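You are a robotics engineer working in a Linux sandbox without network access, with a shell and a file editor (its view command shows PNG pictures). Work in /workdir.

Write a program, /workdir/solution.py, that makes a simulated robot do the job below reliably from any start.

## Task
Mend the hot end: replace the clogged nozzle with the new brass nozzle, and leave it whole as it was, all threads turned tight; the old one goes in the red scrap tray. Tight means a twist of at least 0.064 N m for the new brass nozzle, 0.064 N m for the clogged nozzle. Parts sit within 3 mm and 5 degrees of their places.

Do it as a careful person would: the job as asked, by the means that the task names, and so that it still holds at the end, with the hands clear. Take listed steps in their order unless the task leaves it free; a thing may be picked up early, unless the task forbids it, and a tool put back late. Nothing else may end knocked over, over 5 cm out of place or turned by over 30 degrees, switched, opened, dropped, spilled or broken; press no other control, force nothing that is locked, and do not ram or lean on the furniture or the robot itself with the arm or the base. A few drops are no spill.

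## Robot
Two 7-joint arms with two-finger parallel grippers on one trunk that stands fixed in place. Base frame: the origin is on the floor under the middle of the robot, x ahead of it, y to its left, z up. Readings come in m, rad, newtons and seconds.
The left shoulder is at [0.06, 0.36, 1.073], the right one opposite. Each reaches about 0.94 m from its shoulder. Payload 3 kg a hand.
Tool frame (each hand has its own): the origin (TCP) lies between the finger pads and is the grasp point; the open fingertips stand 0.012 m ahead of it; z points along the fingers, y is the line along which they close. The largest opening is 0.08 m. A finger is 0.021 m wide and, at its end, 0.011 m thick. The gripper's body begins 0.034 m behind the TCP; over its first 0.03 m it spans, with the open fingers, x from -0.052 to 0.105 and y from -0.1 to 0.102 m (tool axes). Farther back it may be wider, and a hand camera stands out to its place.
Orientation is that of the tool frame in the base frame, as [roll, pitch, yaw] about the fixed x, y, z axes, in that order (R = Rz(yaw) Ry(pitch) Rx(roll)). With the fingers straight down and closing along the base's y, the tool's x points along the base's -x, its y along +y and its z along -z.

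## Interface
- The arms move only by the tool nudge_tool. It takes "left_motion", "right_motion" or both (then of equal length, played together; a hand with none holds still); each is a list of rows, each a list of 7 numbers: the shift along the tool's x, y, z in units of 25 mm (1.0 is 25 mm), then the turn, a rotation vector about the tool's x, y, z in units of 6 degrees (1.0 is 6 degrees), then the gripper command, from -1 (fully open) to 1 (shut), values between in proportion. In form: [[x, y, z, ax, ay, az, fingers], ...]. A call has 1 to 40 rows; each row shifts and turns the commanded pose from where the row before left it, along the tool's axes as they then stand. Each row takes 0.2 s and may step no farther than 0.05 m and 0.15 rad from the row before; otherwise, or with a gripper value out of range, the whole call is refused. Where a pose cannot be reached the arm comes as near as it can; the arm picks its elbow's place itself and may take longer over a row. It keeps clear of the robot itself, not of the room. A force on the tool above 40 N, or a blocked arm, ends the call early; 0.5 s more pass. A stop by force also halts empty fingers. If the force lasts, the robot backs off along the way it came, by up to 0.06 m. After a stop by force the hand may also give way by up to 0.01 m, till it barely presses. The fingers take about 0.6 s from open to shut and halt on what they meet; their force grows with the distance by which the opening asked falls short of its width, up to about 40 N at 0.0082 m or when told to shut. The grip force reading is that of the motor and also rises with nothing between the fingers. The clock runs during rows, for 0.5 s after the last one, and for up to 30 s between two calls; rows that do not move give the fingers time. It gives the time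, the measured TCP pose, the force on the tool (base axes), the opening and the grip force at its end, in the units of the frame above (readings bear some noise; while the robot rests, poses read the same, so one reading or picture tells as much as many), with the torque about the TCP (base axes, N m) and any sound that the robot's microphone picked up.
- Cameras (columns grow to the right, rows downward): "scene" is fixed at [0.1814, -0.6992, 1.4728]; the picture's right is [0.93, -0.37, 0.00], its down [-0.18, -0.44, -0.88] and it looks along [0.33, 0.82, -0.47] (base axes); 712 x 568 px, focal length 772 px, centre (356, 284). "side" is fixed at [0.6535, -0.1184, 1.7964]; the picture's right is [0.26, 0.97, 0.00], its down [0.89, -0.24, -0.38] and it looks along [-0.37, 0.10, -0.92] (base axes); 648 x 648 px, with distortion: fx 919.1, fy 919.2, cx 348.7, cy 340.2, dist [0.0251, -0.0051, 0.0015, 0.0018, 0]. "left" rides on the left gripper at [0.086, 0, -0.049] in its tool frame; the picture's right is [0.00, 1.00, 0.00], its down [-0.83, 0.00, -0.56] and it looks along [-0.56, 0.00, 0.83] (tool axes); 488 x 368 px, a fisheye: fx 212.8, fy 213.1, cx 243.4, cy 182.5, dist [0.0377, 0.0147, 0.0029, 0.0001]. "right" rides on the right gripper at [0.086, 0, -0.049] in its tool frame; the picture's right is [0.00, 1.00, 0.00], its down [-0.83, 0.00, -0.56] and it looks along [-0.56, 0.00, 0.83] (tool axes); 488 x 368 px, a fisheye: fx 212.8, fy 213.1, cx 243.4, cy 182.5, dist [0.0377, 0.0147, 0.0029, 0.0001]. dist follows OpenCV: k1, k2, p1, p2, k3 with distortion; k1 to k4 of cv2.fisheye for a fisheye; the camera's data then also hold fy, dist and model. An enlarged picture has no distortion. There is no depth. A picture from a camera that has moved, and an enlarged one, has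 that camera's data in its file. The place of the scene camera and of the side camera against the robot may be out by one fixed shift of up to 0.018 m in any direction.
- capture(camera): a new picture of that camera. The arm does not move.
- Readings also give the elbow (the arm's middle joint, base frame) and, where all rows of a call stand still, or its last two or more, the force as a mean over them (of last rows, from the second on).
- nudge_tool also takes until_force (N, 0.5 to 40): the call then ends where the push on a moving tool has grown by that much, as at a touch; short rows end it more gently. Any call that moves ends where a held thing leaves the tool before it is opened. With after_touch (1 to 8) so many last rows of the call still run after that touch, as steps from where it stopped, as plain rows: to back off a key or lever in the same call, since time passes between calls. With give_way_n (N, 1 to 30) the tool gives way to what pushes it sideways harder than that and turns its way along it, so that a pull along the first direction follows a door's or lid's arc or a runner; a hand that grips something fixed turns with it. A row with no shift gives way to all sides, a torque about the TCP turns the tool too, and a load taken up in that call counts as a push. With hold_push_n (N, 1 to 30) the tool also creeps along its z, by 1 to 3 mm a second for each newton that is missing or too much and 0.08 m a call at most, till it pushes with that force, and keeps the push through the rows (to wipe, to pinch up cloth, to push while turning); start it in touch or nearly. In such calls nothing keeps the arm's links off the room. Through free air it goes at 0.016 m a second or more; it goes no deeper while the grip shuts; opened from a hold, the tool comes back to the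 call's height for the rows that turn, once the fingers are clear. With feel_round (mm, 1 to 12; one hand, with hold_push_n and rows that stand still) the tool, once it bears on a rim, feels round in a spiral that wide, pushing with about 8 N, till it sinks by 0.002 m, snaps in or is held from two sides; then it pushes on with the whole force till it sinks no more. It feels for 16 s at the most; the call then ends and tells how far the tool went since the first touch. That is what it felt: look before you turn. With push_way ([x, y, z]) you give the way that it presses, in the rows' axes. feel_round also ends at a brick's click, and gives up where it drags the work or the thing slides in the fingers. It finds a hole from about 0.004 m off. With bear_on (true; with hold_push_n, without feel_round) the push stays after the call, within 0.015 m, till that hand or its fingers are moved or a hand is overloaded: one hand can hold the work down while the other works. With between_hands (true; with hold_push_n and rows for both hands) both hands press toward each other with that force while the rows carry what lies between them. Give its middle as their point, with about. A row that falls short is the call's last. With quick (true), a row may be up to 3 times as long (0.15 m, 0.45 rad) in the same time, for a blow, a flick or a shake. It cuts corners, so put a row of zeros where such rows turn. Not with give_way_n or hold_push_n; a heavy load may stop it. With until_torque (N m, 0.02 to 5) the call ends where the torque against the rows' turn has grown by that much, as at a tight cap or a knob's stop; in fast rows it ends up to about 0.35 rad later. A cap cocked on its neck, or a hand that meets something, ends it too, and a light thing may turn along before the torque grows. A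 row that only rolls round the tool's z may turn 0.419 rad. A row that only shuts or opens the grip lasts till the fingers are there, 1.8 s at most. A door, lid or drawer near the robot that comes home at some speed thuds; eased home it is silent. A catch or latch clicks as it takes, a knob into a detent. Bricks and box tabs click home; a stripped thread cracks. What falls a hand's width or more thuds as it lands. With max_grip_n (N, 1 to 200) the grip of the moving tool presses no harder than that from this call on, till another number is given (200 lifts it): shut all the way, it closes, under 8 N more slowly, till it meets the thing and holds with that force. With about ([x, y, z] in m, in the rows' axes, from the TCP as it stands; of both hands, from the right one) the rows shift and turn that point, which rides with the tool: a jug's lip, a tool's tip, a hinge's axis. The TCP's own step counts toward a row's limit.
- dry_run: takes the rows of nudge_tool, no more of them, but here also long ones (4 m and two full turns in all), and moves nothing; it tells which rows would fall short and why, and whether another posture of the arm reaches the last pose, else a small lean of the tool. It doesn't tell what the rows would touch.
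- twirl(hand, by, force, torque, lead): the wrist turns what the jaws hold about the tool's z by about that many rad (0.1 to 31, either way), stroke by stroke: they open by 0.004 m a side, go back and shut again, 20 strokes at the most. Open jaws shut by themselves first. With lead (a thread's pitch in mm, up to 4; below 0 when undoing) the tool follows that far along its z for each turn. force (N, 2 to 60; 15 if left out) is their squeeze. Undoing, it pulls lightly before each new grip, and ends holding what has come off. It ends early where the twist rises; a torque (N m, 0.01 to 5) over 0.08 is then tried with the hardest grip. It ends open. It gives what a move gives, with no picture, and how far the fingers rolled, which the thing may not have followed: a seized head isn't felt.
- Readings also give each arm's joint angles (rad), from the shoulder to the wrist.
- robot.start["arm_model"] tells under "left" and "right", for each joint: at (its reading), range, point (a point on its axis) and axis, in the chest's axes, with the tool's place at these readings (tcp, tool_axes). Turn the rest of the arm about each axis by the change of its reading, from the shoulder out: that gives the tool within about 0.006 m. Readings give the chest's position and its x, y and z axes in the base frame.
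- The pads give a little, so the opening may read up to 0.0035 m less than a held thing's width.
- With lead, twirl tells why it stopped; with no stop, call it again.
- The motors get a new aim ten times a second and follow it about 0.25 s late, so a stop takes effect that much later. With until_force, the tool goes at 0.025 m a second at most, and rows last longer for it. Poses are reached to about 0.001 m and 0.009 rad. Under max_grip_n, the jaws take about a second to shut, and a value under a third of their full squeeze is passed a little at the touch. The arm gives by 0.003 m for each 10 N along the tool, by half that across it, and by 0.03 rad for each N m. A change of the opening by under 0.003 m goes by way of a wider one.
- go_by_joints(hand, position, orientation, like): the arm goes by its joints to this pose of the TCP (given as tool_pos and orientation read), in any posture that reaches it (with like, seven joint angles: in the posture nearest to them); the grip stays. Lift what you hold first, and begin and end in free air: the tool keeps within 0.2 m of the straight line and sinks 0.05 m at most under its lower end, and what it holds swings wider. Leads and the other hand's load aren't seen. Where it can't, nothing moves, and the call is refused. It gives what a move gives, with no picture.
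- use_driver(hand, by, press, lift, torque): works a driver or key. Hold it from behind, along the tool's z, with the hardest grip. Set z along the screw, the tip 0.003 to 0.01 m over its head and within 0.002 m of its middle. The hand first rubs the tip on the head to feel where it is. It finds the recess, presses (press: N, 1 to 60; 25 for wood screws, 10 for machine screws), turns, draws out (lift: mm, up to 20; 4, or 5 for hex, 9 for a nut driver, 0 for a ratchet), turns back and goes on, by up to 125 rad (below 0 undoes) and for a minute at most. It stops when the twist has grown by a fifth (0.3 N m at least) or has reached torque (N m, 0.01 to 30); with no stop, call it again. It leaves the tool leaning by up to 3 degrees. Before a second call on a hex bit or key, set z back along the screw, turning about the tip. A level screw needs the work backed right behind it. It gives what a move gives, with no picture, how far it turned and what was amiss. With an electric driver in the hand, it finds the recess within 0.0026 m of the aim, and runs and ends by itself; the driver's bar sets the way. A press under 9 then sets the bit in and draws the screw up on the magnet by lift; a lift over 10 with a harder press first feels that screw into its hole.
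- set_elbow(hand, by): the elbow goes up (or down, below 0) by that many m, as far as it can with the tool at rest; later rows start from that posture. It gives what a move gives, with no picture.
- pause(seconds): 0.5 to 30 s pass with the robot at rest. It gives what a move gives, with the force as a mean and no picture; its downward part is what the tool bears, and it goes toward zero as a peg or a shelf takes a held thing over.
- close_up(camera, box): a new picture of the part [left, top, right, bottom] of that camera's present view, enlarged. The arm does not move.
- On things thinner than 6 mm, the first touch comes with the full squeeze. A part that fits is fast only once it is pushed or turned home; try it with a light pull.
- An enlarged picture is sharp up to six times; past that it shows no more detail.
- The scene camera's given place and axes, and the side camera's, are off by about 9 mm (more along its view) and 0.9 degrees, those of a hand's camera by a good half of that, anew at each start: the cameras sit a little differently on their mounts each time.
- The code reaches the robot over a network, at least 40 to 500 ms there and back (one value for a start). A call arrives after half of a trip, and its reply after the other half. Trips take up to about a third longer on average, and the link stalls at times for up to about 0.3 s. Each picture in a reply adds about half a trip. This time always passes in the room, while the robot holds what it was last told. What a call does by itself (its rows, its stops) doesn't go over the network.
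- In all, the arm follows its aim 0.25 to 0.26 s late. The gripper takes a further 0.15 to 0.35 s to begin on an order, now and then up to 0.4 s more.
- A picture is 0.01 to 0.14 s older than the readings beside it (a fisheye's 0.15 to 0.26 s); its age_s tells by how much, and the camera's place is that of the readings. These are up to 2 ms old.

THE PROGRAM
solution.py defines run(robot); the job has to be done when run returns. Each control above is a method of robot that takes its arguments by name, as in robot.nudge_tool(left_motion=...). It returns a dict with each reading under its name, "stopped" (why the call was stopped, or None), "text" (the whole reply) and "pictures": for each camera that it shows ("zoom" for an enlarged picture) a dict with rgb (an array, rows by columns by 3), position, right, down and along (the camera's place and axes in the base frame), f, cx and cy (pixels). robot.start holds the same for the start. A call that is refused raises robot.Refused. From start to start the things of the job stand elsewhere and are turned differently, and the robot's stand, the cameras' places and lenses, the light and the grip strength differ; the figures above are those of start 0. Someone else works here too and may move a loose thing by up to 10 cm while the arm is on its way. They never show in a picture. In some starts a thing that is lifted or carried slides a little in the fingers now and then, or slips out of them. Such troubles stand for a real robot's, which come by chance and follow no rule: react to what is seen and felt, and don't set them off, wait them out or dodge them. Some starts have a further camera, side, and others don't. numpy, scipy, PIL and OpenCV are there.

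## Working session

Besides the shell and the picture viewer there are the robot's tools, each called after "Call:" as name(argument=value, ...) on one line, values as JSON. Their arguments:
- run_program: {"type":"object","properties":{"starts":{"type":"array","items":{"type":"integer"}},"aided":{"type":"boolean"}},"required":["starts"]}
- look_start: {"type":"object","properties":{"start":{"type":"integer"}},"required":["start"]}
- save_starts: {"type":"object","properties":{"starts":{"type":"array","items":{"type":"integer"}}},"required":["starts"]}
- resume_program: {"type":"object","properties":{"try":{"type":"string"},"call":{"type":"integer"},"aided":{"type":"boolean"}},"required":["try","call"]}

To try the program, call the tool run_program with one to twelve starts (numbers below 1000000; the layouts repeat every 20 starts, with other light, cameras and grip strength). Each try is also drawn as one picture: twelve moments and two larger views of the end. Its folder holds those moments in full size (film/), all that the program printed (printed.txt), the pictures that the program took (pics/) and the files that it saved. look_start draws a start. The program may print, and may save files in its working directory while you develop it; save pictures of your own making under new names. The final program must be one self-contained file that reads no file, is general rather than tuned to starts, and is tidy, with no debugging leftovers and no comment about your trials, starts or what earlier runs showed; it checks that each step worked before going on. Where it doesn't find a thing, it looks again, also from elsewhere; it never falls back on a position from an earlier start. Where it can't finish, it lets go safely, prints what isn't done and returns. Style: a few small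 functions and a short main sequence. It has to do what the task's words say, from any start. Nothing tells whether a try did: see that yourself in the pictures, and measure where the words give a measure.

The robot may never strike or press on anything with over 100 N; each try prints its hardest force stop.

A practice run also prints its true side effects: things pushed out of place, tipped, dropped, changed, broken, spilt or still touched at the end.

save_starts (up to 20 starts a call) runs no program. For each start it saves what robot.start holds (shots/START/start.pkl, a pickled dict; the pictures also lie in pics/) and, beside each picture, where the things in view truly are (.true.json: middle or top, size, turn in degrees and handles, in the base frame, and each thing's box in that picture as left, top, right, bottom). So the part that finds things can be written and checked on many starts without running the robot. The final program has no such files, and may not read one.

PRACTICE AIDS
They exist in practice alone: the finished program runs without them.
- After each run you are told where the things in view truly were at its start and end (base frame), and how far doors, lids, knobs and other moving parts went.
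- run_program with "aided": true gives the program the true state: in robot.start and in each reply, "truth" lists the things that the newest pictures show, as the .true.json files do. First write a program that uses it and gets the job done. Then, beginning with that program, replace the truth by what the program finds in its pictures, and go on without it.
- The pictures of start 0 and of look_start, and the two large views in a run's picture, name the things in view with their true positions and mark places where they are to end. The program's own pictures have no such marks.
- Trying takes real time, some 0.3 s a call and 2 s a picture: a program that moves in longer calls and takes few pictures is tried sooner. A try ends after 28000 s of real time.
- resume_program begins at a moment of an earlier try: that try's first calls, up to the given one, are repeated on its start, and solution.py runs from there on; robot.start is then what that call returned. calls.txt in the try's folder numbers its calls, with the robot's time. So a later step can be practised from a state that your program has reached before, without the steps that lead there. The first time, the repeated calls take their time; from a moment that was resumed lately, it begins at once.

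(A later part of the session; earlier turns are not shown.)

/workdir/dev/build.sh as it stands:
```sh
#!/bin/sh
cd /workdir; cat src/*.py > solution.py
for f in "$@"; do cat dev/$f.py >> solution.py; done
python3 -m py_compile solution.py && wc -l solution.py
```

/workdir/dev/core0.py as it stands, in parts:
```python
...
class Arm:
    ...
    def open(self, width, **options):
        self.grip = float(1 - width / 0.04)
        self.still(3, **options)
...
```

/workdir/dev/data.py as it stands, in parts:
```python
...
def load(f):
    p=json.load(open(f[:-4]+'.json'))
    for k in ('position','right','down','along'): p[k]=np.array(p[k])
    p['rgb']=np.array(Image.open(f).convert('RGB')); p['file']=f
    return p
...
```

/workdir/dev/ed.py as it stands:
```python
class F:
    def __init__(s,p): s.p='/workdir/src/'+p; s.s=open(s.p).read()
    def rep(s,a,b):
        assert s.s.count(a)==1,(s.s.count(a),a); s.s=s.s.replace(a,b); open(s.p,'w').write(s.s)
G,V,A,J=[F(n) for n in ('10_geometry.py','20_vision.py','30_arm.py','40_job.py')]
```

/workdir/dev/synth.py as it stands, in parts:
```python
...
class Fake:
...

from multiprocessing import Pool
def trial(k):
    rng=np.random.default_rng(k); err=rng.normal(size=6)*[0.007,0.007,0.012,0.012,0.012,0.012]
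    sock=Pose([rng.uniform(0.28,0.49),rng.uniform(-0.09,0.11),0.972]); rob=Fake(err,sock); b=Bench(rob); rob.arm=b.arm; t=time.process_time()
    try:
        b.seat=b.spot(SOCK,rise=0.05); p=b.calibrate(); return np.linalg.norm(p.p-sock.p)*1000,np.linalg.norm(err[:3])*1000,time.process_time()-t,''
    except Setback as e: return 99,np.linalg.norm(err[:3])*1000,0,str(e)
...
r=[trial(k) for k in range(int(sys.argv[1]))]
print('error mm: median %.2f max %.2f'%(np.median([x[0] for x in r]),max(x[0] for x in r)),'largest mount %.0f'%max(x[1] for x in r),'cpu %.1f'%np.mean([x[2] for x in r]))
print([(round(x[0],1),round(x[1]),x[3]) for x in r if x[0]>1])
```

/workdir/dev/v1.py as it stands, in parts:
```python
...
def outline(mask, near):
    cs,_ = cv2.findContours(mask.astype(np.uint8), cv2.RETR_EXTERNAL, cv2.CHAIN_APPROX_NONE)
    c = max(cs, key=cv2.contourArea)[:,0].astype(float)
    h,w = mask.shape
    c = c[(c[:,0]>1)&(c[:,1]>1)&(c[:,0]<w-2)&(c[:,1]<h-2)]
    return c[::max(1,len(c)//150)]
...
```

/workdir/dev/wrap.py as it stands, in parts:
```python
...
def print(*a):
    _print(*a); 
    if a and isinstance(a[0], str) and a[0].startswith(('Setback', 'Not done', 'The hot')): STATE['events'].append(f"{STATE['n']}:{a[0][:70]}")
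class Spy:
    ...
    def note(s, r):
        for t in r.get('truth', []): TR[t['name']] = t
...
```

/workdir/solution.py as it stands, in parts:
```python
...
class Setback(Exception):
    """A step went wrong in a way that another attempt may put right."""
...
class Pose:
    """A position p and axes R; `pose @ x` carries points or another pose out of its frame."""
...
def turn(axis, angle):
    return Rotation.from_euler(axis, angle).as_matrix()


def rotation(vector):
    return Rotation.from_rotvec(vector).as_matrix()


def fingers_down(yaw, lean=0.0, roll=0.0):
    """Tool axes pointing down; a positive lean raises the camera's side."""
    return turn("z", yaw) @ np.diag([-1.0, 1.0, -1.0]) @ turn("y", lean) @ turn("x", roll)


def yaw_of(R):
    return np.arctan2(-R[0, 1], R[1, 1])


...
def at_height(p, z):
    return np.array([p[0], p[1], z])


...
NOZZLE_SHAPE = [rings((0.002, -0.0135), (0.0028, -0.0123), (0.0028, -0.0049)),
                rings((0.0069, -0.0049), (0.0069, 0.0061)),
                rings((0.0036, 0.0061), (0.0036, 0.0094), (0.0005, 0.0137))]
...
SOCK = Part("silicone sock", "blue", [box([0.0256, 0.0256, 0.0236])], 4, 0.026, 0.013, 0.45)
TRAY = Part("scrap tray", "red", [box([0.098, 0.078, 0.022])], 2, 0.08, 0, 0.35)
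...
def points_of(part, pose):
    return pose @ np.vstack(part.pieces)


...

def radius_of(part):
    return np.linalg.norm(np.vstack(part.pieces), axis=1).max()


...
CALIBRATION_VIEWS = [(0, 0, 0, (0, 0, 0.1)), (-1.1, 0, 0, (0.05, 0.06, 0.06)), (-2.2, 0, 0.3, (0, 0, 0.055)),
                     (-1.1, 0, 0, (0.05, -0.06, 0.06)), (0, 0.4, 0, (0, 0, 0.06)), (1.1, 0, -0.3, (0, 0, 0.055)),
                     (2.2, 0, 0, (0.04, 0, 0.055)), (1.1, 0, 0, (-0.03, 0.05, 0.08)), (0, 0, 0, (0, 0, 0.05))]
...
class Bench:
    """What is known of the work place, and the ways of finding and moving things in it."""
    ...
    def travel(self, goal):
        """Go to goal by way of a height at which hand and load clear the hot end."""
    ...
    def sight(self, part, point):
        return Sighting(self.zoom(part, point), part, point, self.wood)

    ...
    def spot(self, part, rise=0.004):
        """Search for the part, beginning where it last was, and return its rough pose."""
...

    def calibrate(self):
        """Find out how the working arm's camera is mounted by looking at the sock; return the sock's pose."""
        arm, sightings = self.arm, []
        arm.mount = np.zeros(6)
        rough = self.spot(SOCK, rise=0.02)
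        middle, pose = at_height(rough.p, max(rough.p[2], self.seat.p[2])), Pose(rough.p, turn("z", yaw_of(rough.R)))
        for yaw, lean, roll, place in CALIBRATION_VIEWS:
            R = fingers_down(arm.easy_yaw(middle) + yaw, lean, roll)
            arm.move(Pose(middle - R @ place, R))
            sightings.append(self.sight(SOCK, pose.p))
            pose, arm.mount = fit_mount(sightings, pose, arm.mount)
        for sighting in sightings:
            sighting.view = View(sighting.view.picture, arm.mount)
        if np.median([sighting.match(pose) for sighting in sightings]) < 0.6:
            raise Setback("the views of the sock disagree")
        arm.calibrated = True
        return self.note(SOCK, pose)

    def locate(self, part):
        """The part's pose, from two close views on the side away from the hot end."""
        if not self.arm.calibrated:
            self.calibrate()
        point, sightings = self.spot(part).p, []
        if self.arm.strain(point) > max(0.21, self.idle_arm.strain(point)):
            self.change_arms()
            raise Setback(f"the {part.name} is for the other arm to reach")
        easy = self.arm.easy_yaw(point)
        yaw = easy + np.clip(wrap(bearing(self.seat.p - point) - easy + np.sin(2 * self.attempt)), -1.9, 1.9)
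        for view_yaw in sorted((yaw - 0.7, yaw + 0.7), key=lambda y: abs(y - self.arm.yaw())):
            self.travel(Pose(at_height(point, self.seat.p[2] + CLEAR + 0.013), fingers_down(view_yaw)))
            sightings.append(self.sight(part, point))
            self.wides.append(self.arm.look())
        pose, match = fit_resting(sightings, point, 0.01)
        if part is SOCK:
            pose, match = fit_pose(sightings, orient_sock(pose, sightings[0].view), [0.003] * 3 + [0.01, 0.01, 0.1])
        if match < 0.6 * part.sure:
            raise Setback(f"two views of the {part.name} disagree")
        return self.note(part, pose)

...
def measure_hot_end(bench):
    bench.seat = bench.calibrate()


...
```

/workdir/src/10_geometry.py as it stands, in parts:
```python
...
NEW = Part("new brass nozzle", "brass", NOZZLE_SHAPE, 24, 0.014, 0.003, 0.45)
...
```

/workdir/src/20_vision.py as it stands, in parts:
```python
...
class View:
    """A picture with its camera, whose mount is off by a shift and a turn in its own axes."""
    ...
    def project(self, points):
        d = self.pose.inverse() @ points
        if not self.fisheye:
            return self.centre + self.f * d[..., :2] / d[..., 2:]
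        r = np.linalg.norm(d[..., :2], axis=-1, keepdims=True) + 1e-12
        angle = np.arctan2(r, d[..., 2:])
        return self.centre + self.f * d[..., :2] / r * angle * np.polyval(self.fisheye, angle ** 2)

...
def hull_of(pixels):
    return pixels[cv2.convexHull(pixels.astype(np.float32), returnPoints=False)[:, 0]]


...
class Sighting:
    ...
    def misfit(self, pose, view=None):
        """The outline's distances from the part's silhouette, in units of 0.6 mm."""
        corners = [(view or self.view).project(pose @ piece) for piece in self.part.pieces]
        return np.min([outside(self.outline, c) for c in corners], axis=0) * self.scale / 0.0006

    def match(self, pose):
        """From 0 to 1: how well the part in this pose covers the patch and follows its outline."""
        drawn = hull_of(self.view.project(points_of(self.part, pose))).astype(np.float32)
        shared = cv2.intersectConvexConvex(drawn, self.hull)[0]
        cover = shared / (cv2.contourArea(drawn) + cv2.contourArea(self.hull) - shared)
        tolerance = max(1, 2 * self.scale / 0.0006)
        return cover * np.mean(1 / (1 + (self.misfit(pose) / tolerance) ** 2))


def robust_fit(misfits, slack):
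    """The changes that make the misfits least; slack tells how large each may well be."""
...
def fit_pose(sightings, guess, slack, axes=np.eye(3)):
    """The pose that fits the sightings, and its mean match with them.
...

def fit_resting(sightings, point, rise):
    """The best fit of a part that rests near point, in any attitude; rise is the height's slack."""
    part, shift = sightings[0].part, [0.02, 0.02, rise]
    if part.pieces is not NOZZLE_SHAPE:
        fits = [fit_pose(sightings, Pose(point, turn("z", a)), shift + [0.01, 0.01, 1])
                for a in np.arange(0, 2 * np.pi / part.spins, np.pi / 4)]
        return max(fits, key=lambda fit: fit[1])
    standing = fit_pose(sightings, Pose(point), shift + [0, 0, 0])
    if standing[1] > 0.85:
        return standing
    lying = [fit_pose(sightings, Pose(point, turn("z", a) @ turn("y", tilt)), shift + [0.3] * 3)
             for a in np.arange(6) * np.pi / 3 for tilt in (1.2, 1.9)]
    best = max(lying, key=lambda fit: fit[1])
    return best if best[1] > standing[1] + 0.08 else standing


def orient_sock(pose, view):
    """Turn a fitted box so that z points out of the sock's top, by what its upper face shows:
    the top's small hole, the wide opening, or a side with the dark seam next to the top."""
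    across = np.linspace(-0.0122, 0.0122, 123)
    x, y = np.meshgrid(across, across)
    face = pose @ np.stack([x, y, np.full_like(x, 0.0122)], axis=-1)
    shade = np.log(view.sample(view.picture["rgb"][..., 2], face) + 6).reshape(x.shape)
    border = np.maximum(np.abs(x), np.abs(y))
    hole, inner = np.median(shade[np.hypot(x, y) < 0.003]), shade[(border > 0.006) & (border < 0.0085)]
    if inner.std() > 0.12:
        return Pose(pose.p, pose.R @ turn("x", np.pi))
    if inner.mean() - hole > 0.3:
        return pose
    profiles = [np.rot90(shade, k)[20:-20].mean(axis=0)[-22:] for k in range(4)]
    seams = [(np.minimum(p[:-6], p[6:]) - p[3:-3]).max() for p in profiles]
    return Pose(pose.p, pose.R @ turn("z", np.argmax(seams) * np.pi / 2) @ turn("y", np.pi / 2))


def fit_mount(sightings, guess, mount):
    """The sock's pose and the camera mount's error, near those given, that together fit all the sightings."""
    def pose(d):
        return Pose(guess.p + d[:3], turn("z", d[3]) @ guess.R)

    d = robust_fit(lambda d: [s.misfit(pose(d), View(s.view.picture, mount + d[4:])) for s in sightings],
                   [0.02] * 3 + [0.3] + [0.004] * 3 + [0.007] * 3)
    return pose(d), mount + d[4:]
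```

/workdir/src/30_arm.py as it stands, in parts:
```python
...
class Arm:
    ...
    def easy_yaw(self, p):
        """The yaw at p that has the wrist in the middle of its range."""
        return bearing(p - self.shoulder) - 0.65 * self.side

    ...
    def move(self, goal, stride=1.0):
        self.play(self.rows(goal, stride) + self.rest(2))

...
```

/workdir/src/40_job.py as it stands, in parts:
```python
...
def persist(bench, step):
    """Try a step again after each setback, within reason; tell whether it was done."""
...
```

```bash
cd /workdir/dev; python3 - <<'E'
from ed import *
V.rep('''    def match(self, pose):
        """From 0 to 1: how well the part in this pose covers the patch and follows its outline."""
        drawn = hull_of(self.view.project(points_of(self.part, pose))).astype(np.float32)
''','''    def match(self, pose, view=None):
        """From 0 to 1: how well the part in this pose covers the patch and follows its outline."""
        drawn = hull_of((view or self.view).project(points_of(self.part, pose))).astype(np.float32)
''')
V.rep("(1 + (self.misfit(pose) / tolerance) ** 2))","(1 + (self.misfit(pose, view) / tolerance) ** 2))")
s=V.s; i=s.index('def fit_resting'); j=s.index('def orient_sock')
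V.rep(s[i:j],'''def best(fits):
    return max(fits, key=lambda fit: fit[-1])


def fit_box(sightings, point, shift):
    """The sock or the tray: level, unless the sock is plainly propped on something."""
    part = sightings[0].part
    level = best(fit_pose(sightings, Pose(point, turn("z", a)), shift + [0.01, 0.01, 1])
                 for a in np.arange(0, 2 * np.pi / part.spins, np.pi / 4))
    if part is TRAY or level[1] > 0.8:
        return level
    propped = best(fit_pose(sightings, level[0] @ Pose(np.zeros(3), turn(axis, tilt)), shift + [0.3] * 3)
                   for axis in "xy" for tilt in (-0.3, 0.3))
    return propped if propped[1] > max(0.7, level[1] + 0.15) else level


def fit_nozzle(sightings, point, shift):
    standing = fit_pose(sightings, Pose(point), shift + [0, 0, 0])
    if standing[1] > 0.85:
        return standing
    lying = best(fit_pose(sightings, Pose(point, turn("z", a) @ turn("y", tilt)), shift + [0.3] * 3)
                 for a in np.arange(6) * np.pi / 3 for tilt in (1.2, 1.9))
    return lying if lying[1] > standing[1] + 0.08 else standing


def fit_resting(sightings, point, rise):
    """The best fit of a part that rests near point, in any attitude; rise is the height's slack."""
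    fit = fit_nozzle if sightings[0].part.pieces is NOZZLE_SHAPE else fit_box
    return fit(sightings, point, [0.02, 0.02, rise])


''')
s=V.s; i=s.index('def fit_mount')
V.rep(s[i:],'''def fit_mount(sightings, guess, mount, tilt):
    """The sock's pose and the camera mount's error, near those given, that together fit all the sightings,
    and their median match. tilt is the slack of the sock's turns off the upright."""
    def pose(d):
        return Pose(guess.p + d[:3], rotation(d[3:6]) @ guess.R)

    def views(d):
        return [(s, View(s.view.picture, mount + d[6:])) for s in sightings]

    d = robust_fit(lambda d: [s.misfit(pose(d), view) for s, view in views(d)],
                   [0.02] * 3 + [tilt, tilt, 0.3] + [0.004] * 3 + [0.007] * 3)
    return pose(d), mount + d[6:], np.median([s.match(pose(d), view) for s, view in views(d)])


''')
s=J.s; i=s.index('    def calibrate'); j=s.index('    def locate')
J.rep(s[i:j],'''    def calibrate(self, seated):
        """Find out how the working arm's camera is mounted by looking at the sock; return the sock's pose."""
        arm, sightings, tilt = self.arm, [], 0 if seated else 0.2
        arm.mount = np.zeros(6)
        pose = self.spot(SOCK, rise=0.02)
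        middle = at_height(pose.p, max(pose.p[2], self.seat.p[2]))
        if seated:
            pose = Pose(pose.p, turn("z", yaw_of(pose.R)))
        for yaw, lean, roll, place in CALIBRATION_VIEWS:
            R = fingers_down(arm.easy_yaw(middle) + yaw, lean, roll)
            arm.move(Pose(middle - R @ place, R))
            sightings.append(self.sight(SOCK, pose.p))
            pose, arm.mount, match = fit_mount(sightings, pose, arm.mount, tilt)
        if not seated:  # it may lie on a side
            attitudes = [pose] + [pose @ Pose(np.zeros(3), turn(axis, np.pi / 2)) for axis in "xy"]
            pose, arm.mount, match = best(fit_mount(sightings, attitude, arm.mount, tilt) for attitude in attitudes)
        if match < 0.6:
            raise Setback("the views of the sock disagree")
        arm.calibrated = True
        return self.note(SOCK, pose)

''')
J.rep("            self.calibrate()\n","            self.calibrate(seated=False)\n")
J.rep("bench.seat = bench.calibrate()","bench.seat = bench.calibrate(seated=True)")
E
cd ..; dev/build.sh; awk 'length>120' solution.py; tail -c 300 src/20_vision.py | cat -A | tail -4; head -5 src/30_arm.py; cat dev/p13.py; cat dev/wrap.py; grep -n "" runs/044_start127/calls.txt | sed -n 100,125p
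```

```text
989 solution.py
                   [0.02] * 3 + [tilt, tilt, 0.3] + [0.004] * 3 + [0.007] * 3)$
    return pose(d), mount + d[6:], np.median([s.match(pose(d), view) for s, view in views(d)])$
$
$
# ---------------------------------------------------------------- the arm

CAMERA = Pose([0.086, 0, -0.049], np.array([[0, 1, 0], [-0.8266, 0, -0.5628], [-0.5628, 0, 0.8266]]).T)
MIDDLE_OF_REACH = 0.53
EMPTY = 0.003  # shut fingers that read less than this hold nothing
TR, INDEX = {}, []
def upd(t):
    for x in t: TR[x['name']] = x
def where(n): return np.array(TR[n]['centre'])
def note(a, tag, name=None):
    upd(a.truth); INDEX.append(dict(tag=tag, name=name, truth=TR.get(name), tool=[a.pose.p.tolist(), a.pose.R.tolist()]))
    json.dump(INDEX, open('index.json', 'w'))
def go(a, goal):
    if a.pose.p[2] < 1.02: a.move(Pose(at_height(a.pose.p, 1.025), a.pose.R))
    a.move(Pose(at_height(goal.p, max(1.025, goal.p[2])), goal.R))
    if goal.p[2] < 1.025: a.move(goal)
def around(a, name, tag, n):
    a.move(Pose(at_height(a.pose.p, 1.12), fingers_down(0))); a.move(Pose(at_height(where(name), 1.14), fingers_down(0))); a.wide(); note(a, tag+'_wide', name)
    P = where(name); m = a.easy_yaw(P); print(tag, TR[name])
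    if P[2] < 0.89: return
    for dy in np.linspace(-np.pi, np.pi, n, endpoint=False)+np.pi/n:
        a.move(Pose(at_height(P, 1.015), fingers_down(m+dy))); a.still(); a.zoom(P, 0.03); note(a, tag, name)
def run(robot):
    upd(robot.start['truth']); S = where('silicone sock'); N = where('new brass nozzle'); rng = np.random.default_rng(int(1e4*abs(N[0]+N[1])))
    hand = 'right' if N[1] < 0.05 else 'left'
    b = Arm(robot, 'right' if hand == 'left' else 'left')
    b.move(Pose(at_height(b.pose.p, 1.3), b.pose.R)); b.move(Pose([0.42, 0.46*b.side, 1.3], fingers_down(0)))
    a = Arm(robot, hand); a.reading = b.reading
    a.move(Pose([0.5, 0.02, 1.22], fingers_down(0))); a.wide(); note(a, 'first', 'silicone sock'); a.zoom(S, 0.04); note(a, 'firstzoom', 'silicone sock')
    m = a.easy_yaw(S)
    for dy, lean, roll, spot in ((0,0,0,(0,0,.1)), (-1.1,0,0,(.05,.06,.06)), (-2.2,0,.3,(0,0,.05)), (-1.1,0,0,(.05,-.06,.06)), (0,.4,0,(0,0,.06)), (1.1,0,-.3,(0,0,.05)), (2.2,0,0,(.04,0,.05)), (1.1,0,0,(-.03,.05,.08)), (-m,0,0,(0,0,.035))):
        R = fingers_down(m+dy, lean, roll); a.move(Pose(S-R@spot, R)); a.still(); a.zoom(S, 0.028); note(a, 'cal', 'silicone sock')
    around(a, 'new brass nozzle', 'stand', 6)
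    spots = [S+0.11*np.array([np.cos(t), np.sin(t), 0]) for t in np.arange(-1.6, 1.7, .2)]
    free = lambda p: min(np.linalg.norm((where(n)-p)[:2])-r for n, r in (('red scrap tray',0.06),('nozzle holder',0.05),('new brass nozzle',0.01)) if n in TR)
    F = max(spots, key=free)
    a.open(0.045); go(a, Pose(S+[0,0,.007], fingers_down(0))); a.zoom(S, 0.028); note(a, 'sockgrasp', 'silicone sock'); a.open(0, max_grip_n=20)
    go(a, Pose(at_height(S, 1.02), fingers_down(0))); a.zoom(a.pose@[0,0,.007], 0.028); note(a, 'sockheld', 'silicone sock')
    lean = rng.choice([1.0, 1.3, 1.3])
    go(a, Pose(at_height(F, 1.0), fingers_down(rng.uniform(-.5,.5)-1.57*a.side, lean))); a.open(0.06); upd(robot.pause(seconds=2)['truth'])
    around(a, 'silicone sock', 'sockfell', 4)
    a.open(0.03); go(a, Pose(at_height(S, 1.0), fingers_down(0))); a.settle(Pose(at_height(S, .9855), fingers_down(0))); a.open(0, max_grip_n=200)
    for i in range(3):
        a.reading = robot.twirl(hand=hand, by=-31, force=25, lead=-1.0)
        if a.width < 0.015: break
    a.grip = 1.0; go(a, Pose(at_height(S, 1.025), fingers_down(0))); a.zoom(a.pose@[0,0,.01], 0.022); note(a, 'oldheld', 'clogged nozzle')
    go(a, Pose(at_height(S+(where('red scrap tray')-S)*rng.uniform(.2,.5), 1.025), fingers_down(0))); a.open(0.03); upd(robot.pause(seconds=3)['truth'])
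    print('dropped old at', a.pose.p); around(a, 'clogged nozzle', 'oldfell', 3)
    N = where('new brass nozzle'); y = np.arctan2(*(S-N)[1::-1])
    go(a, Pose(N+[0,0,.03], fingers_down(y))); a.settle(Pose(N+[0,0,.009], fingers_down(y))); a.zoom(N, .022); note(a, 'newgrasp', 'new brass nozzle'); a.open(0, max_grip_n=25)
    go(a, Pose(at_height(N, 1.025), fingers_down(y))); a.zoom(a.pose@[0,0,.009], 0.022); note(a, 'newheld', 'new brass nozzle')
    a.open(0.03); upd(robot.pause(seconds=3)['truth']); print('dropped new at', a.pose.p); around(a, 'new brass nozzle', 'newfell', 6)


# ======== development wrapper (not part of the final program)
import re, sys, time, json, traceback
np.set_printoptions(suppress=True, precision=4, linewidth=200)
TR, STATE = {}, {'n': 0, 't': 0, 'arm': None, 'events': []}
_print = print
INDEX = []
def print(*a):
    _print(*a); 
    if a and isinstance(a[0], str) and a[0].startswith(('Setback', 'Not done', 'The hot')): STATE['events'].append(f"{STATE['n']}:{a[0][:70]}")
class Spy:
    def __init__(s, robot): s.r = robot; s.start = robot.start; s.Refused = robot.Refused; s.note(robot.start)
    def note(s, r):
        for t in r.get('truth', []): TR[t['name']] = t
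    def __getattr__(s, name):
        def call(**kw):
            r = getattr(s.r, name)(**kw); STATE['n'] += 1; s.note(r)
            if name in ('capture', 'close_up'):
                arm = STATE['arm']
                INDEX.append(dict(call=STATE['n'], why=[f.name for f in traceback.extract_stack()[-6:-1]], mount=arm.mount.tolist(), held=arm.held and arm.held.name,
                                  hold=arm.held and [arm.hold.p.tolist(), arm.hold.R.tolist()], tool=[arm.pose.p.tolist(), arm.pose.R.tolist()],
                                  truth={k: TR.get(k) for k in (NEW.name, OLD.name, SOCK.name, 'red scrap tray')}))
            if 'time' in r:
                hand = kw.get('hand') or ('left' if 'left_motion' in kw else 'right')
                ks = ('time:', 'left_', 'right_', 'left joints', 'right joints', 'chest', 'taken', 'stops so far')
                ex = re.sub('; the commanded pose.*', '', ' | '.join(l for l in r['text'].split('\n') if not l.startswith(ks)))
                R = turn('xyz', r[hand+'_orientation']); p = np.array(r[hand+'_tool_pos']); arm = STATE['arm']; h = ''
                if arm and arm.held and arm.held.name in TR:
                    t = TR[arm.held.name]; h = f" hold {(arm.hold.p*1000).round(1)} true {((np.array(t['centre'])-p)@R*1000).round(1)} tilt {t['tilt']}"
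                o = {k: v for k, v in kw.items() if 'motion' not in k and k not in ('hand', 'push_way')}
                _print(f"{STATE['n']:3d} {r['time']:6.1f} {name[:5]} {p} yaw {np.degrees(yaw_of(R)):.0f} lean {np.degrees(np.arctan2(R[2,0],-R[2,2])):.0f} w {r[hand+'_gripper_width']} {o or ''}{h} {ex[:260]}")
            elif name == 'dry_run' and 'short' in r['text']: _print(f"{STATE['n']:3d} dry", re.sub(r'row [\d, ]+\(', '(', r['text'])[:140])
            return r
        return call
def _pose_text(pose, part):
    t = TR.get(part.name if part is not TRAY else 'red scrap tray'); a = pose.R[:, 2]
    s = f"{pose.p} tilt {np.degrees(np.arccos(np.clip(a[2],-1,1))):.0f} head {np.degrees(bearing(a)):.0f} yaw {np.degrees(yaw_of(pose.R)):.1f}"
    return s + (f" err {((pose.p-t['centre'])*1000).round(1)} (true tilt {t['tilt']} yaw {t['yaw']})" if t else '')
_fr, _fp, _ai, _cal = fit_resting, fit_pose, Arm.play, fit_mount
def fit_resting(ss, point, rise):
    global fit_pose
    keep, fit_pose = fit_pose, _fp
    try: r = _fr(ss, point, rise)
    finally: fit_pose = keep
    _print(f"      [{STATE['n']}] rest{len(ss)} {ss[0].part.name} q {r[1]:.2f}", _pose_text(r[0], ss[0].part)); return r
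def fit_pose(ss, *a):
    r = _fp(ss, *a); _print(f"      [{STATE['n']}] fit {ss[0].part.name} q {r[1]:.2f}", _pose_text(r[0], ss[0].part)); return r
def fit_mount(ss, g, m):
    r = _cal(ss, g, m); _print('      cal', _pose_text(r[0], SOCK), (r[1]*1000).round(1)); return r
def _play(self, *a, **k):
    STATE['arm'] = self; return _ai(self, *a, **k)
Arm.play = _play
_run = run
def run(robot):
    try: _run(Spy(robot))
    except Exception: _print(traceback.format_exc()); STATE['events'].append('CRASH ' + traceback.format_exc()[-300:])
    json.dump(INDEX, open('index.json', 'w'))
    _print(' ' * 2200); _print('EVENTS', ' ; '.join(STATE['events']))
100:100 327.4 s nudge_tool
101:101 329.2 s nudge_tool
102:102 329.3 s capture
103:103 329.4 s close_up
104:104 333.6 s nudge_tool
105:105 337.8 s nudge_tool
106:106 342.8 s nudge_tool
107:107 342.8 s capture
108:108 343.0 s close_up
109:109 346.8 s nudge_tool
110:110 346.8 s close_up
111:111 349.8 s nudge_tool
112:112 349.9 s close_up
113:113 353.2 s nudge_tool
114:114 353.3 s close_up
115:115 356.8 s nudge_tool
116:116 356.9 s close_up
117:117 360.5 s nudge_tool
118:118 360.6 s close_up
119:119 364.5 s nudge_tool
120:120 364.6 s close_up
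121:121 368.4 s nudge_tool
122:122 368.5 s close_up
123:123 371.7 s nudge_tool
124:124 371.8 s close_up
125:125 375.1 s nudge_tool
```

```bash
cd /workdir; dev/build.sh; grep -n "def best\|def fit_box\|def fit_mount\|seated" solution.py
sed -i 's/^def fit_mount(ss, g, m):/def fit_mount(ss, g, m, t):/; s/r = _cal(ss, g, m); _print(.      cal., _pose_text(r\[0\], SOCK), (r\[1\]\*1000).round(1))/r = _cal(ss, g, m, t); _print("      cal", _pose_text(r[0], SOCK), (r[1]*1000).round(1), round(r[2], 2))/' dev/wrap.py; grep -n -A1 "^def fit_mount" dev/wrap.py
sed -i 's/b.calibrate()/b.calibrate(True)/' dev/synth.py
cat > dev/synth2.py <<'E'
# second-arm calibration and two-view fits against a drawn sock that is level, on a side or propped
import sys
src=open('/workdir/dev/synth.py').read()
exec(src[:src.index('from multiprocessing')])
Bench.travel=lambda self,goal: self.arm.move(goal)
cv2.setNumThreads(1)
def axis_err(R,T):
    return np.degrees(np.arccos(np.clip(np.abs(R.T@T).max(axis=0).min(),-1,1)))
for k in range(int(sys.argv[1]),int(sys.argv[2])):
    rng=np.random.default_rng(k); err=rng.normal(size=6)*[0.004,0.004,0.006,0.008,0.008,0.008]
    tilt=[0,0,rng.uniform(5,20),rng.uniform(20,45)][k%4]; side=k//4%2; a=rng.uniform(0,7)
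    R=rotation(np.radians(tilt)*np.array([np.cos(a),np.sin(a),0]))@turn('z',rng.uniform(0,7))@turn('x',side*np.pi/2)
    z=0.9-(np.vstack(SOCK.pieces)@R[2]).min()
    sock=Pose([rng.uniform(0.3,0.49),rng.uniform(0.1,0.2),z],R); rob=Fake(err,sock); b=Bench(rob); rob.arm=b.arm
    b.seat=Pose([0.385,0.05,0.972]); b.last_seen[SOCK.name]=Pose(sock.p+rng.normal(size=3)*0.02); t=time.process_time()
    try:
        p=b.calibrate(False); t=time.process_time()-t; S=[]
        for y in (-0.7,0.7):
            b.travel(Pose(at_height(p.p,1.013),fingers_down(y))); S.append(b.sight(SOCK,p.p))
        q,m=fit_resting(S,p.p,0.01)
        print(k,'side',side,'tilt %2.0f'%tilt,'cal err %.1f mm %.1f deg'%(np.linalg.norm(p.p-sock.p)*1000,axis_err(p.R,R)),'| two views err %.1f mm %.1f deg match %.2f'%(np.linalg.norm(q.p-sock.p)*1000,axis_err(q.R,R),m),'cpu %.1f'%t)
    except Setback as e: print(k,'side',side,'tilt %2.0f'%tilt,e)
E
time timeout 500 python3 dev/synth2.py 0 32; timeout 200 python3 dev/synth.py 12
```

```text
989 solution.py
108:# the hot end, in heights above the middle of its seated sock
279:def best(fits):
283:def fit_box(sightings, point, shift):
328:def fit_mount(sightings, guess, mount, tilt):
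562:        self.seat = Pose(self.arm.shoulder * [0, 0, 1] + [0.42, 0, -0.1])  # the seated sock, once it is found
635:    def calibrate(self, seated):
637:        arm, sightings, tilt = self.arm, [], 0 if seated else 0.2
641:        if seated:
648:        if not seated:  # it may lie on a side
659:            self.calibrate(seated=False)
842:    bench.seat = bench.calibrate(seated=True)
49:def fit_mount(ss, g, m, t):
50-    r = _cal(ss, g, m, t); _print("      cal", _pose_text(r[0], SOCK), (r[1]*1000).round(1), round(r[2], 2)); return r
0 side 0 tilt  0 cal err 0.0 mm 0.1 deg | two views err 0.0 mm 0.1 deg match 0.99 cpu 5.0
1 side 0 tilt  0 cal err 0.0 mm 0.1 deg | two views err 0.0 mm 0.1 deg match 0.99 cpu 2.6
2 side 0 tilt  8 cal err 0.0 mm 0.2 deg | two views err 0.1 mm 0.2 deg match 0.99 cpu 2.4
3 side 0 tilt 24 cal err 0.1 mm 0.1 deg | two views err 0.1 mm 0.1 deg match 0.99 cpu 3.1
4 side 1 tilt  0 cal err 0.0 mm 0.0 deg | two views err 1.1 mm 0.6 deg match 0.69 cpu 5.9
5 side 1 tilt  0 cal err 0.0 mm 0.1 deg | two views err 1.2 mm 0.5 deg match 0.70 cpu 5.0
6 side 1 tilt 15 cal err 0.1 mm 0.1 deg | two views err 4.8 mm 14.7 deg match 0.40 cpu 7.0
7 side 1 tilt 41 cal err 0.0 mm 0.1 deg | two views err 2.7 mm 16.9 deg match 0.78 cpu 5.3
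8 side 0 tilt  0 cal err 0.1 mm 0.1 deg | two views err 0.1 mm 0.1 deg match 0.99 cpu 4.8
9 side 0 tilt  0 cal err 0.0 mm 0.1 deg | two views err 0.0 mm 0.1 deg match 0.98 cpu 4.6
10 side 0 tilt 15 cal err 0.1 mm 0.1 deg | two views err 0.1 mm 0.2 deg match 0.99 cpu 2.9
11 side 0 tilt 23 cal err 0.0 mm 0.1 deg | two views err 0.0 mm 0.4 deg match 0.99 cpu 3.4
12 side 1 tilt  0 cal err 0.0 mm 0.2 deg | two views err 0.6 mm 1.6 deg match 0.63 cpu 6.8
13 side 1 tilt  0 cal err 0.0 mm 0.0 deg | two views err 1.1 mm 0.4 deg match 0.71 cpu 4.0
14 side 1 tilt 16 cal err 0.1 mm 0.0 deg | two views err 1.7 mm 16.0 deg match 0.35 cpu 4.9
15 side 1 tilt 44 cal err 0.0 mm 0.1 deg | two views err 0.0 mm 0.2 deg match 0.99 cpu 3.5
16 side 0 tilt  0 cal err 0.0 mm 0.1 deg | two views err 0.0 mm 0.1 deg match 0.99 cpu 3.9
17 side 0 tilt  0 cal err 0.1 mm 0.1 deg | two views err 0.1 mm 0.1 deg match 0.99 cpu 5.9
18 side 0 tilt 15 cal err 0.2 mm 0.2 deg | two views err 0.2 mm 0.0 deg match 0.99 cpu 3.4
19 side 0 tilt 33 cal err 0.1 mm 0.0 deg | two views err 0.1 mm 0.2 deg match 0.99 cpu 4.0
20 side 1 tilt  0 cal err 0.0 mm 0.2 deg | two views err 1.0 mm 0.7 deg match 0.61 cpu 6.9
21 side 1 tilt  0 cal err 0.0 mm 0.0 deg | two views err 0.3 mm 4.9 deg match 0.79 cpu 6.4
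22 side 1 tilt 18 cal err 0.0 mm 0.1 deg | two views err 0.1 mm 4.7 deg match 0.85 cpu 7.3
23 side 1 tilt 25 cal err 0.1 mm 0.1 deg | two views err 0.5 mm 4.5 deg match 0.82 cpu 6.3
24 side 0 tilt  0 cal err 0.0 mm 0.1 deg | two views err 0.0 mm 0.1 deg match 0.99 cpu 3.7
25 side 0 tilt  0 cal err 0.0 mm 0.2 deg | two views err 0.0 mm 0.1 deg match 0.99 cpu 3.9
26 side 0 tilt 15 cal err 0.0 mm 0.1 deg | two views err 0.1 mm 0.2 deg match 0.99 cpu 4.2
27 side 0 tilt 25 cal err 0.1 mm 0.1 deg | two views err 0.1 mm 0.0 deg match 0.99 cpu 4.0
28 side 1 tilt  0 cal err 0.1 mm 0.2 deg | two views err 1.2 mm 0.3 deg match 0.70 cpu 5.3
29 side 1 tilt  0 cal err 0.1 mm 0.1 deg | two views err 0.6 mm 0.8 deg match 0.64 cpu 6.1
30 side 1 tilt 10 cal err 0.0 mm 0.1 deg | two views err 0.3 mm 5.2 deg match 0.81 cpu 5.5
31 side 1 tilt 24 cal err 0.0 mm 0.1 deg | two views err 0.2 mm 5.1 deg match 0.70 cpu 6.3
error mm: median 0.04 max 0.09 largest mount 34 cpu 1.8
[]
real	2m2.235s
user	2m48.186s
sys	0m2.661s
```

```bash
cd /workdir/dev; python3 - <<'E'
from ed import *
G.rep('''def radius_of(part):''','''def tumbled(pose):
    """The poses of a box in this place with each of its six faces at z; the first three faces are neighbours."""
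    quarters = [("x", 0), ("x", 1), ("y", 1), ("x", 2), ("x", 3), ("y", 3)]
    return [Pose(pose.p, pose.R @ turn(axis, k * np.pi / 2)) for axis, k in quarters]


def radius_of(part):''')
s=V.s; i=s.index('def fit_box'); j=s.index('def fit_nozzle')
V.rep(s[i:j],'''def fit_box(sightings, point, shift):
    """The sock or the tray, with z out of its upper face: level, unless the sock plainly lies otherwise."""
    part = sightings[0].part
    level, match = best(fit_pose(sightings, Pose(point, turn("z", a)), shift + [0.01, 0.01, 1])
                        for a in np.arange(0, 2 * np.pi / part.spins, np.pi / 4))
    if part is SOCK and match < 0.8:
        fallen, better = best(fit_pose(sightings, Pose(point, turn(axis, tilt) @ attitude.R), shift + [0.3] * 3)
                              for attitude in tumbled(level)[:3] for axis in "xy" for tilt in (-0.3, 0.3))
        if better > max(0.7, match + 0.15):
            return max(tumbled(fallen), key=lambda pose: pose.R[2, 2]), better
    return level, match


''')
J.rep('''            attitudes = [pose] + [pose @ Pose(np.zeros(3), turn(axis, np.pi / 2)) for axis in "xy"]
            pose, arm.mount, match = best(fit_mount(sightings, attitude, arm.mount, tilt) for attitude in attitudes)
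''','''            pose, arm.mount, match = best(fit_mount(sightings, guess, arm.mount, tilt) for guess in tumbled(pose)[:3])
''')
E
cd ..; dev/build.sh; awk 'length>120' solution.py; time timeout 550 python3 dev/synth2.py 0 32
```

```text
995 solution.py
0 side 0 tilt  0 cal err 0.0 mm 0.1 deg | two views err 0.0 mm 0.1 deg match 0.99 cpu 5.2
1 side 0 tilt  0 cal err 0.0 mm 0.1 deg | two views err 0.0 mm 0.1 deg match 0.99 cpu 4.1
2 side 0 tilt  8 cal err 0.0 mm 0.2 deg | two views err 0.1 mm 0.2 deg match 0.99 cpu 4.2
3 side 0 tilt 24 cal err 0.1 mm 0.1 deg | two views err 0.0 mm 0.1 deg match 0.99 cpu 5.5
4 side 1 tilt  0 cal err 0.1 mm 0.1 deg | two views err 0.1 mm 0.1 deg match 0.99 cpu 6.2
5 side 1 tilt  0 cal err 0.1 mm 0.1 deg | two views err 0.0 mm 0.1 deg match 0.99 cpu 6.5
6 side 1 tilt 15 cal err 0.1 mm 0.1 deg | two views err 0.1 mm 0.1 deg match 0.99 cpu 7.4
7 side 1 tilt 41 cal err 0.0 mm 0.0 deg | two views err 0.1 mm 0.2 deg match 0.99 cpu 4.6
8 side 0 tilt  0 cal err 0.1 mm 0.1 deg | two views err 0.1 mm 0.1 deg match 0.99 cpu 5.1
9 side 0 tilt  0 cal err 0.0 mm 0.1 deg | two views err 0.0 mm 0.1 deg match 0.98 cpu 4.3
10 side 0 tilt 15 cal err 0.1 mm 0.1 deg | two views err 0.1 mm 0.2 deg match 0.99 cpu 4.5
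11 side 0 tilt 23 cal err 0.1 mm 0.1 deg | two views err 0.1 mm 0.4 deg match 0.99 cpu 4.9
12 side 1 tilt  0 cal err 0.0 mm 0.2 deg | two views err 0.0 mm 0.2 deg match 0.99 cpu 8.3
13 side 1 tilt  0 cal err 0.0 mm 0.0 deg | two views err 0.0 mm 0.1 deg match 0.99 cpu 4.7
14 side 1 tilt 16 cal err 0.1 mm 0.1 deg | two views err 0.1 mm 0.1 deg match 0.99 cpu 6.6
15 side 1 tilt 44 cal err 0.0 mm 0.1 deg | two views err 0.1 mm 0.2 deg match 0.99 cpu 5.0
16 side 0 tilt  0 cal err 0.0 mm 0.1 deg | two views err 0.0 mm 0.1 deg match 0.99 cpu 3.5
17 side 0 tilt  0 cal err 0.1 mm 0.1 deg | two views err 0.1 mm 0.1 deg match 0.99 cpu 4.2
18 side 0 tilt 15 cal err 0.1 mm 0.2 deg | two views err 0.1 mm 0.0 deg match 0.99 cpu 3.5
19 side 0 tilt 33 cal err 0.1 mm 0.1 deg | two views err 0.1 mm 0.2 deg match 0.99 cpu 4.3
20 side 1 tilt  0 cal err 0.0 mm 0.2 deg | two views err 0.0 mm 0.2 deg match 0.99 cpu 6.7
21 side 1 tilt  0 cal err 0.0 mm 0.0 deg | two views err 0.0 mm 0.1 deg match 0.99 cpu 5.1
22 side 1 tilt 18 cal err 0.0 mm 0.1 deg | two views err 0.0 mm 0.0 deg match 0.99 cpu 6.3
23 side 1 tilt 25 cal err 0.0 mm 0.1 deg | two views err 0.0 mm 0.1 deg match 0.99 cpu 9.6
24 side 0 tilt  0 cal err 0.0 mm 0.1 deg | two views err 0.0 mm 0.1 deg match 0.99 cpu 2.8
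25 side 0 tilt  0 cal err 0.0 mm 0.2 deg | two views err 0.0 mm 0.1 deg match 0.99 cpu 2.6
26 side 0 tilt 15 cal err 0.0 mm 0.1 deg | two views err 0.1 mm 0.3 deg match 0.99 cpu 5.0
27 side 0 tilt 25 cal err 0.0 mm 0.1 deg | two views err 0.1 mm 0.2 deg match 0.99 cpu 2.9
28 side 1 tilt  0 cal err 0.1 mm 0.2 deg | two views err 0.0 mm 0.1 deg match 0.99 cpu 3.6
29 side 1 tilt  0 cal err 0.1 mm 0.1 deg | two views err 0.0 mm 0.1 deg match 0.99 cpu 4.5
30 side 1 tilt 10 cal err 0.0 mm 0.0 deg | two views err 0.1 mm 0.3 deg match 0.98 cpu 4.7
31 side 1 tilt 24 cal err 0.1 mm 0.1 deg | two views err 0.1 mm 0.2 deg match 0.99 cpu 5.0
real	2m26.158s
user	3m8.977s
sys	0m2.650s
```

```bash
cd /workdir; python3 - <<'E'
import json
L={h:json.load(open(f'runs/044_start127/pics/000_{h}.json')) for h in ('left','right')}
open('dev/res127.py','w').write(f'''
# ======== development: go on from the change of arms
LENS = {L!r}
def _run(robot):
    robot.start = dict(robot.start, pictures={{h: dict(LENS[h], rgb=np.zeros((368, 488, 3), np.uint8)) for h in LENS}})
    bench = Bench(robot)
    bench.seat = Pose([0.3355, 0.0594, 0.9718])
    bench.arm.mount, bench.arm.calibrated = np.array([0, 0.0024, -0.0018, -0.0003, 0.001, -0.0001]), True
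    bench.last_seen.update({{SOCK.name: Pose([0.372, 0.105, 0.916]), NEW.name: Pose([0.272, 0.128, 0.907])}})
    bench.arm, bench.idle_arm = bench.idle_arm, bench.arm
    for step in (screw_in_new_nozzle, put_sock_back, withdraw):
        print('The hot:', step.__name__, persist(bench, step))
''')
E
dev/build.sh wrap res127; cat dev/log.sh
```

```text
1066 solution.py
#!/bin/sh
# log.sh RUN lo hi
grep -a -v -E '^ *$' /workdir/runs/$1/printed.txt | awk -v lo=$2 -v hi=$3 '{ if (match($0,/^ *\[?[0-9]+/)) { s=substr($0,RSTART,RLENGTH); gsub(/[^0-9]/,"",s); n=s+0 } if (n>=lo && n<=hi && $1!="EVENTS") print }' | sed -E "s/\{'max_grip_n': ([0-9]+)\}/g\1/; s/ +/ /g; s/ nudge//" | cut -c1-${4:-170}
```

Call:
resume_program(try="044_start127", call=105, aided=true)

```text
start 127: the program ran to its end; ended at 1320 s after 570 calls; force stops 0; side effects: none; picture: runs/045_start127/film.png
truly, at the start (base frame, m): new brass nozzle middle [0.252, 0.036, 0.913], turned -136.0 degrees; silicone sock middle [0.335, 0.06, 0.972], turned -90.0 degrees; clogged nozzle middle [0.335, 0.06, 0.976], turned -90.0 degrees; scrap top [0.335, -0.09, 0.904], turned -90.0 degrees; sanding block middle [0.535, 0.265, 0.914], turned -18.0 degrees; sponge middle [0.56, 0.375, 0.916]; printed box cover middle [0.54, 0.14, 0.907], turned -99.0 degrees; printed test pin middle [0.67, 0.235, 0.925], turned -90.0 degrees; nozzle holder middle [0.325, 0.195, 0.907], turned -90.0 degrees; filament end middle [0.5, 0.435, 0.901], turned -90.0 degrees; printed fit gauge middle [0.7, 0.3, 0.914], turned -70.0 degrees; peeled brim middle [0.635, 0.126, 0.9], turned 40.0 degrees; bed glue tin middle [0.72, 0.41, 0.91], turned -114.0 degrees; spare build plate middle [0.59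, 0.54, 0.902], turned -83.0 degrees; red scrap tray middle [0.335, -0.09, 0.911], turned -90.0 degrees; sample tray middle [0.76, -0.04, 0.914], turned -90.0 degrees
truly, at the end (base frame, m): new brass nozzle middle [0.435, -0.046, 0.907], turned 135.0 degrees; silicone sock middle [0.434, 0.166, 0.913], turned -135.0 degrees; clogged nozzle middle [0.335, 0.06, 0.98], turned 80.0 degrees; scrap top [0.338, -0.089, 0.904], turned -89.0 degrees; filament end middle [0.5, 0.435, 0.901], turned -90.0 degrees; spare build plate middle [0.59, 0.54, 0.902], turned -83.0 degrees; sponge middle [0.56, 0.375, 0.916]
                                                                                                                                                                                                                                                                                                                                                                                                                                                                                                                                                                                                                                                                                                                                                                        
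EVENTS 49:Setback: the new brass nozzle has to be taken anew ; 74:Setback: the new brass nozzle does not go into its place ; 81:Setback: the new brass nozzle does not go into its place ; 87:Setback: the new brass nozzle has to be taken anew ; 110:Setback: it found no way there; nothing moved ; 117:Setback: the new brass nozzle does not go into its place ; 123:Setback: the new brass nozzle has to be taken anew ; 147:Setback: the new brass nozzle slipped out of the fingers ; 172:Setback: the new brass nozzle does not go into its place ; 179:Setback: the new brass nozzle does not go into its place ; 185:Setback: the new brass nozzle has to be taken anew ; 206:Setback: the new brass nozzle slipped out of the fingers ; 231:Setback: the new brass nozzle does not go into its place ; 238:Setback: the new brass nozzle does not go into its place ; 244:Setback: the new brass nozzle has to be taken anew ; 244:The hot: ; 270:Setback: the silicone sock has to be taken anew ; 291:Setback: stopped in row 8 (right hand): the held thing left the tool;  ; 293:Setback: the silicone sock slipped out of the fingers ; 318:Setback: stopped in row 2 (right hand): the arm was blocked (hand on s ; 322:Setback: the hand finds no room around the silicone sock ; 328:Setback: the silicone sock has to be taken anew ; 360:Setback: the sock is not home ; 385:Setback: the silicone sock has to be taken anew ; 417:Setback: the sock is not home ; 442:Setback: the silicone sock has to be taken anew ; 475:Setback: the sock is not home ; 502:Setback: the silicone sock has to be taken anew ; 530:Setback: the silicone sock does not go into its place ; 542:Setback: the sock is not home ; 567:Setback: the silicone sock has to be taken anew ; 567:The hot: ; 569:The hot:
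```

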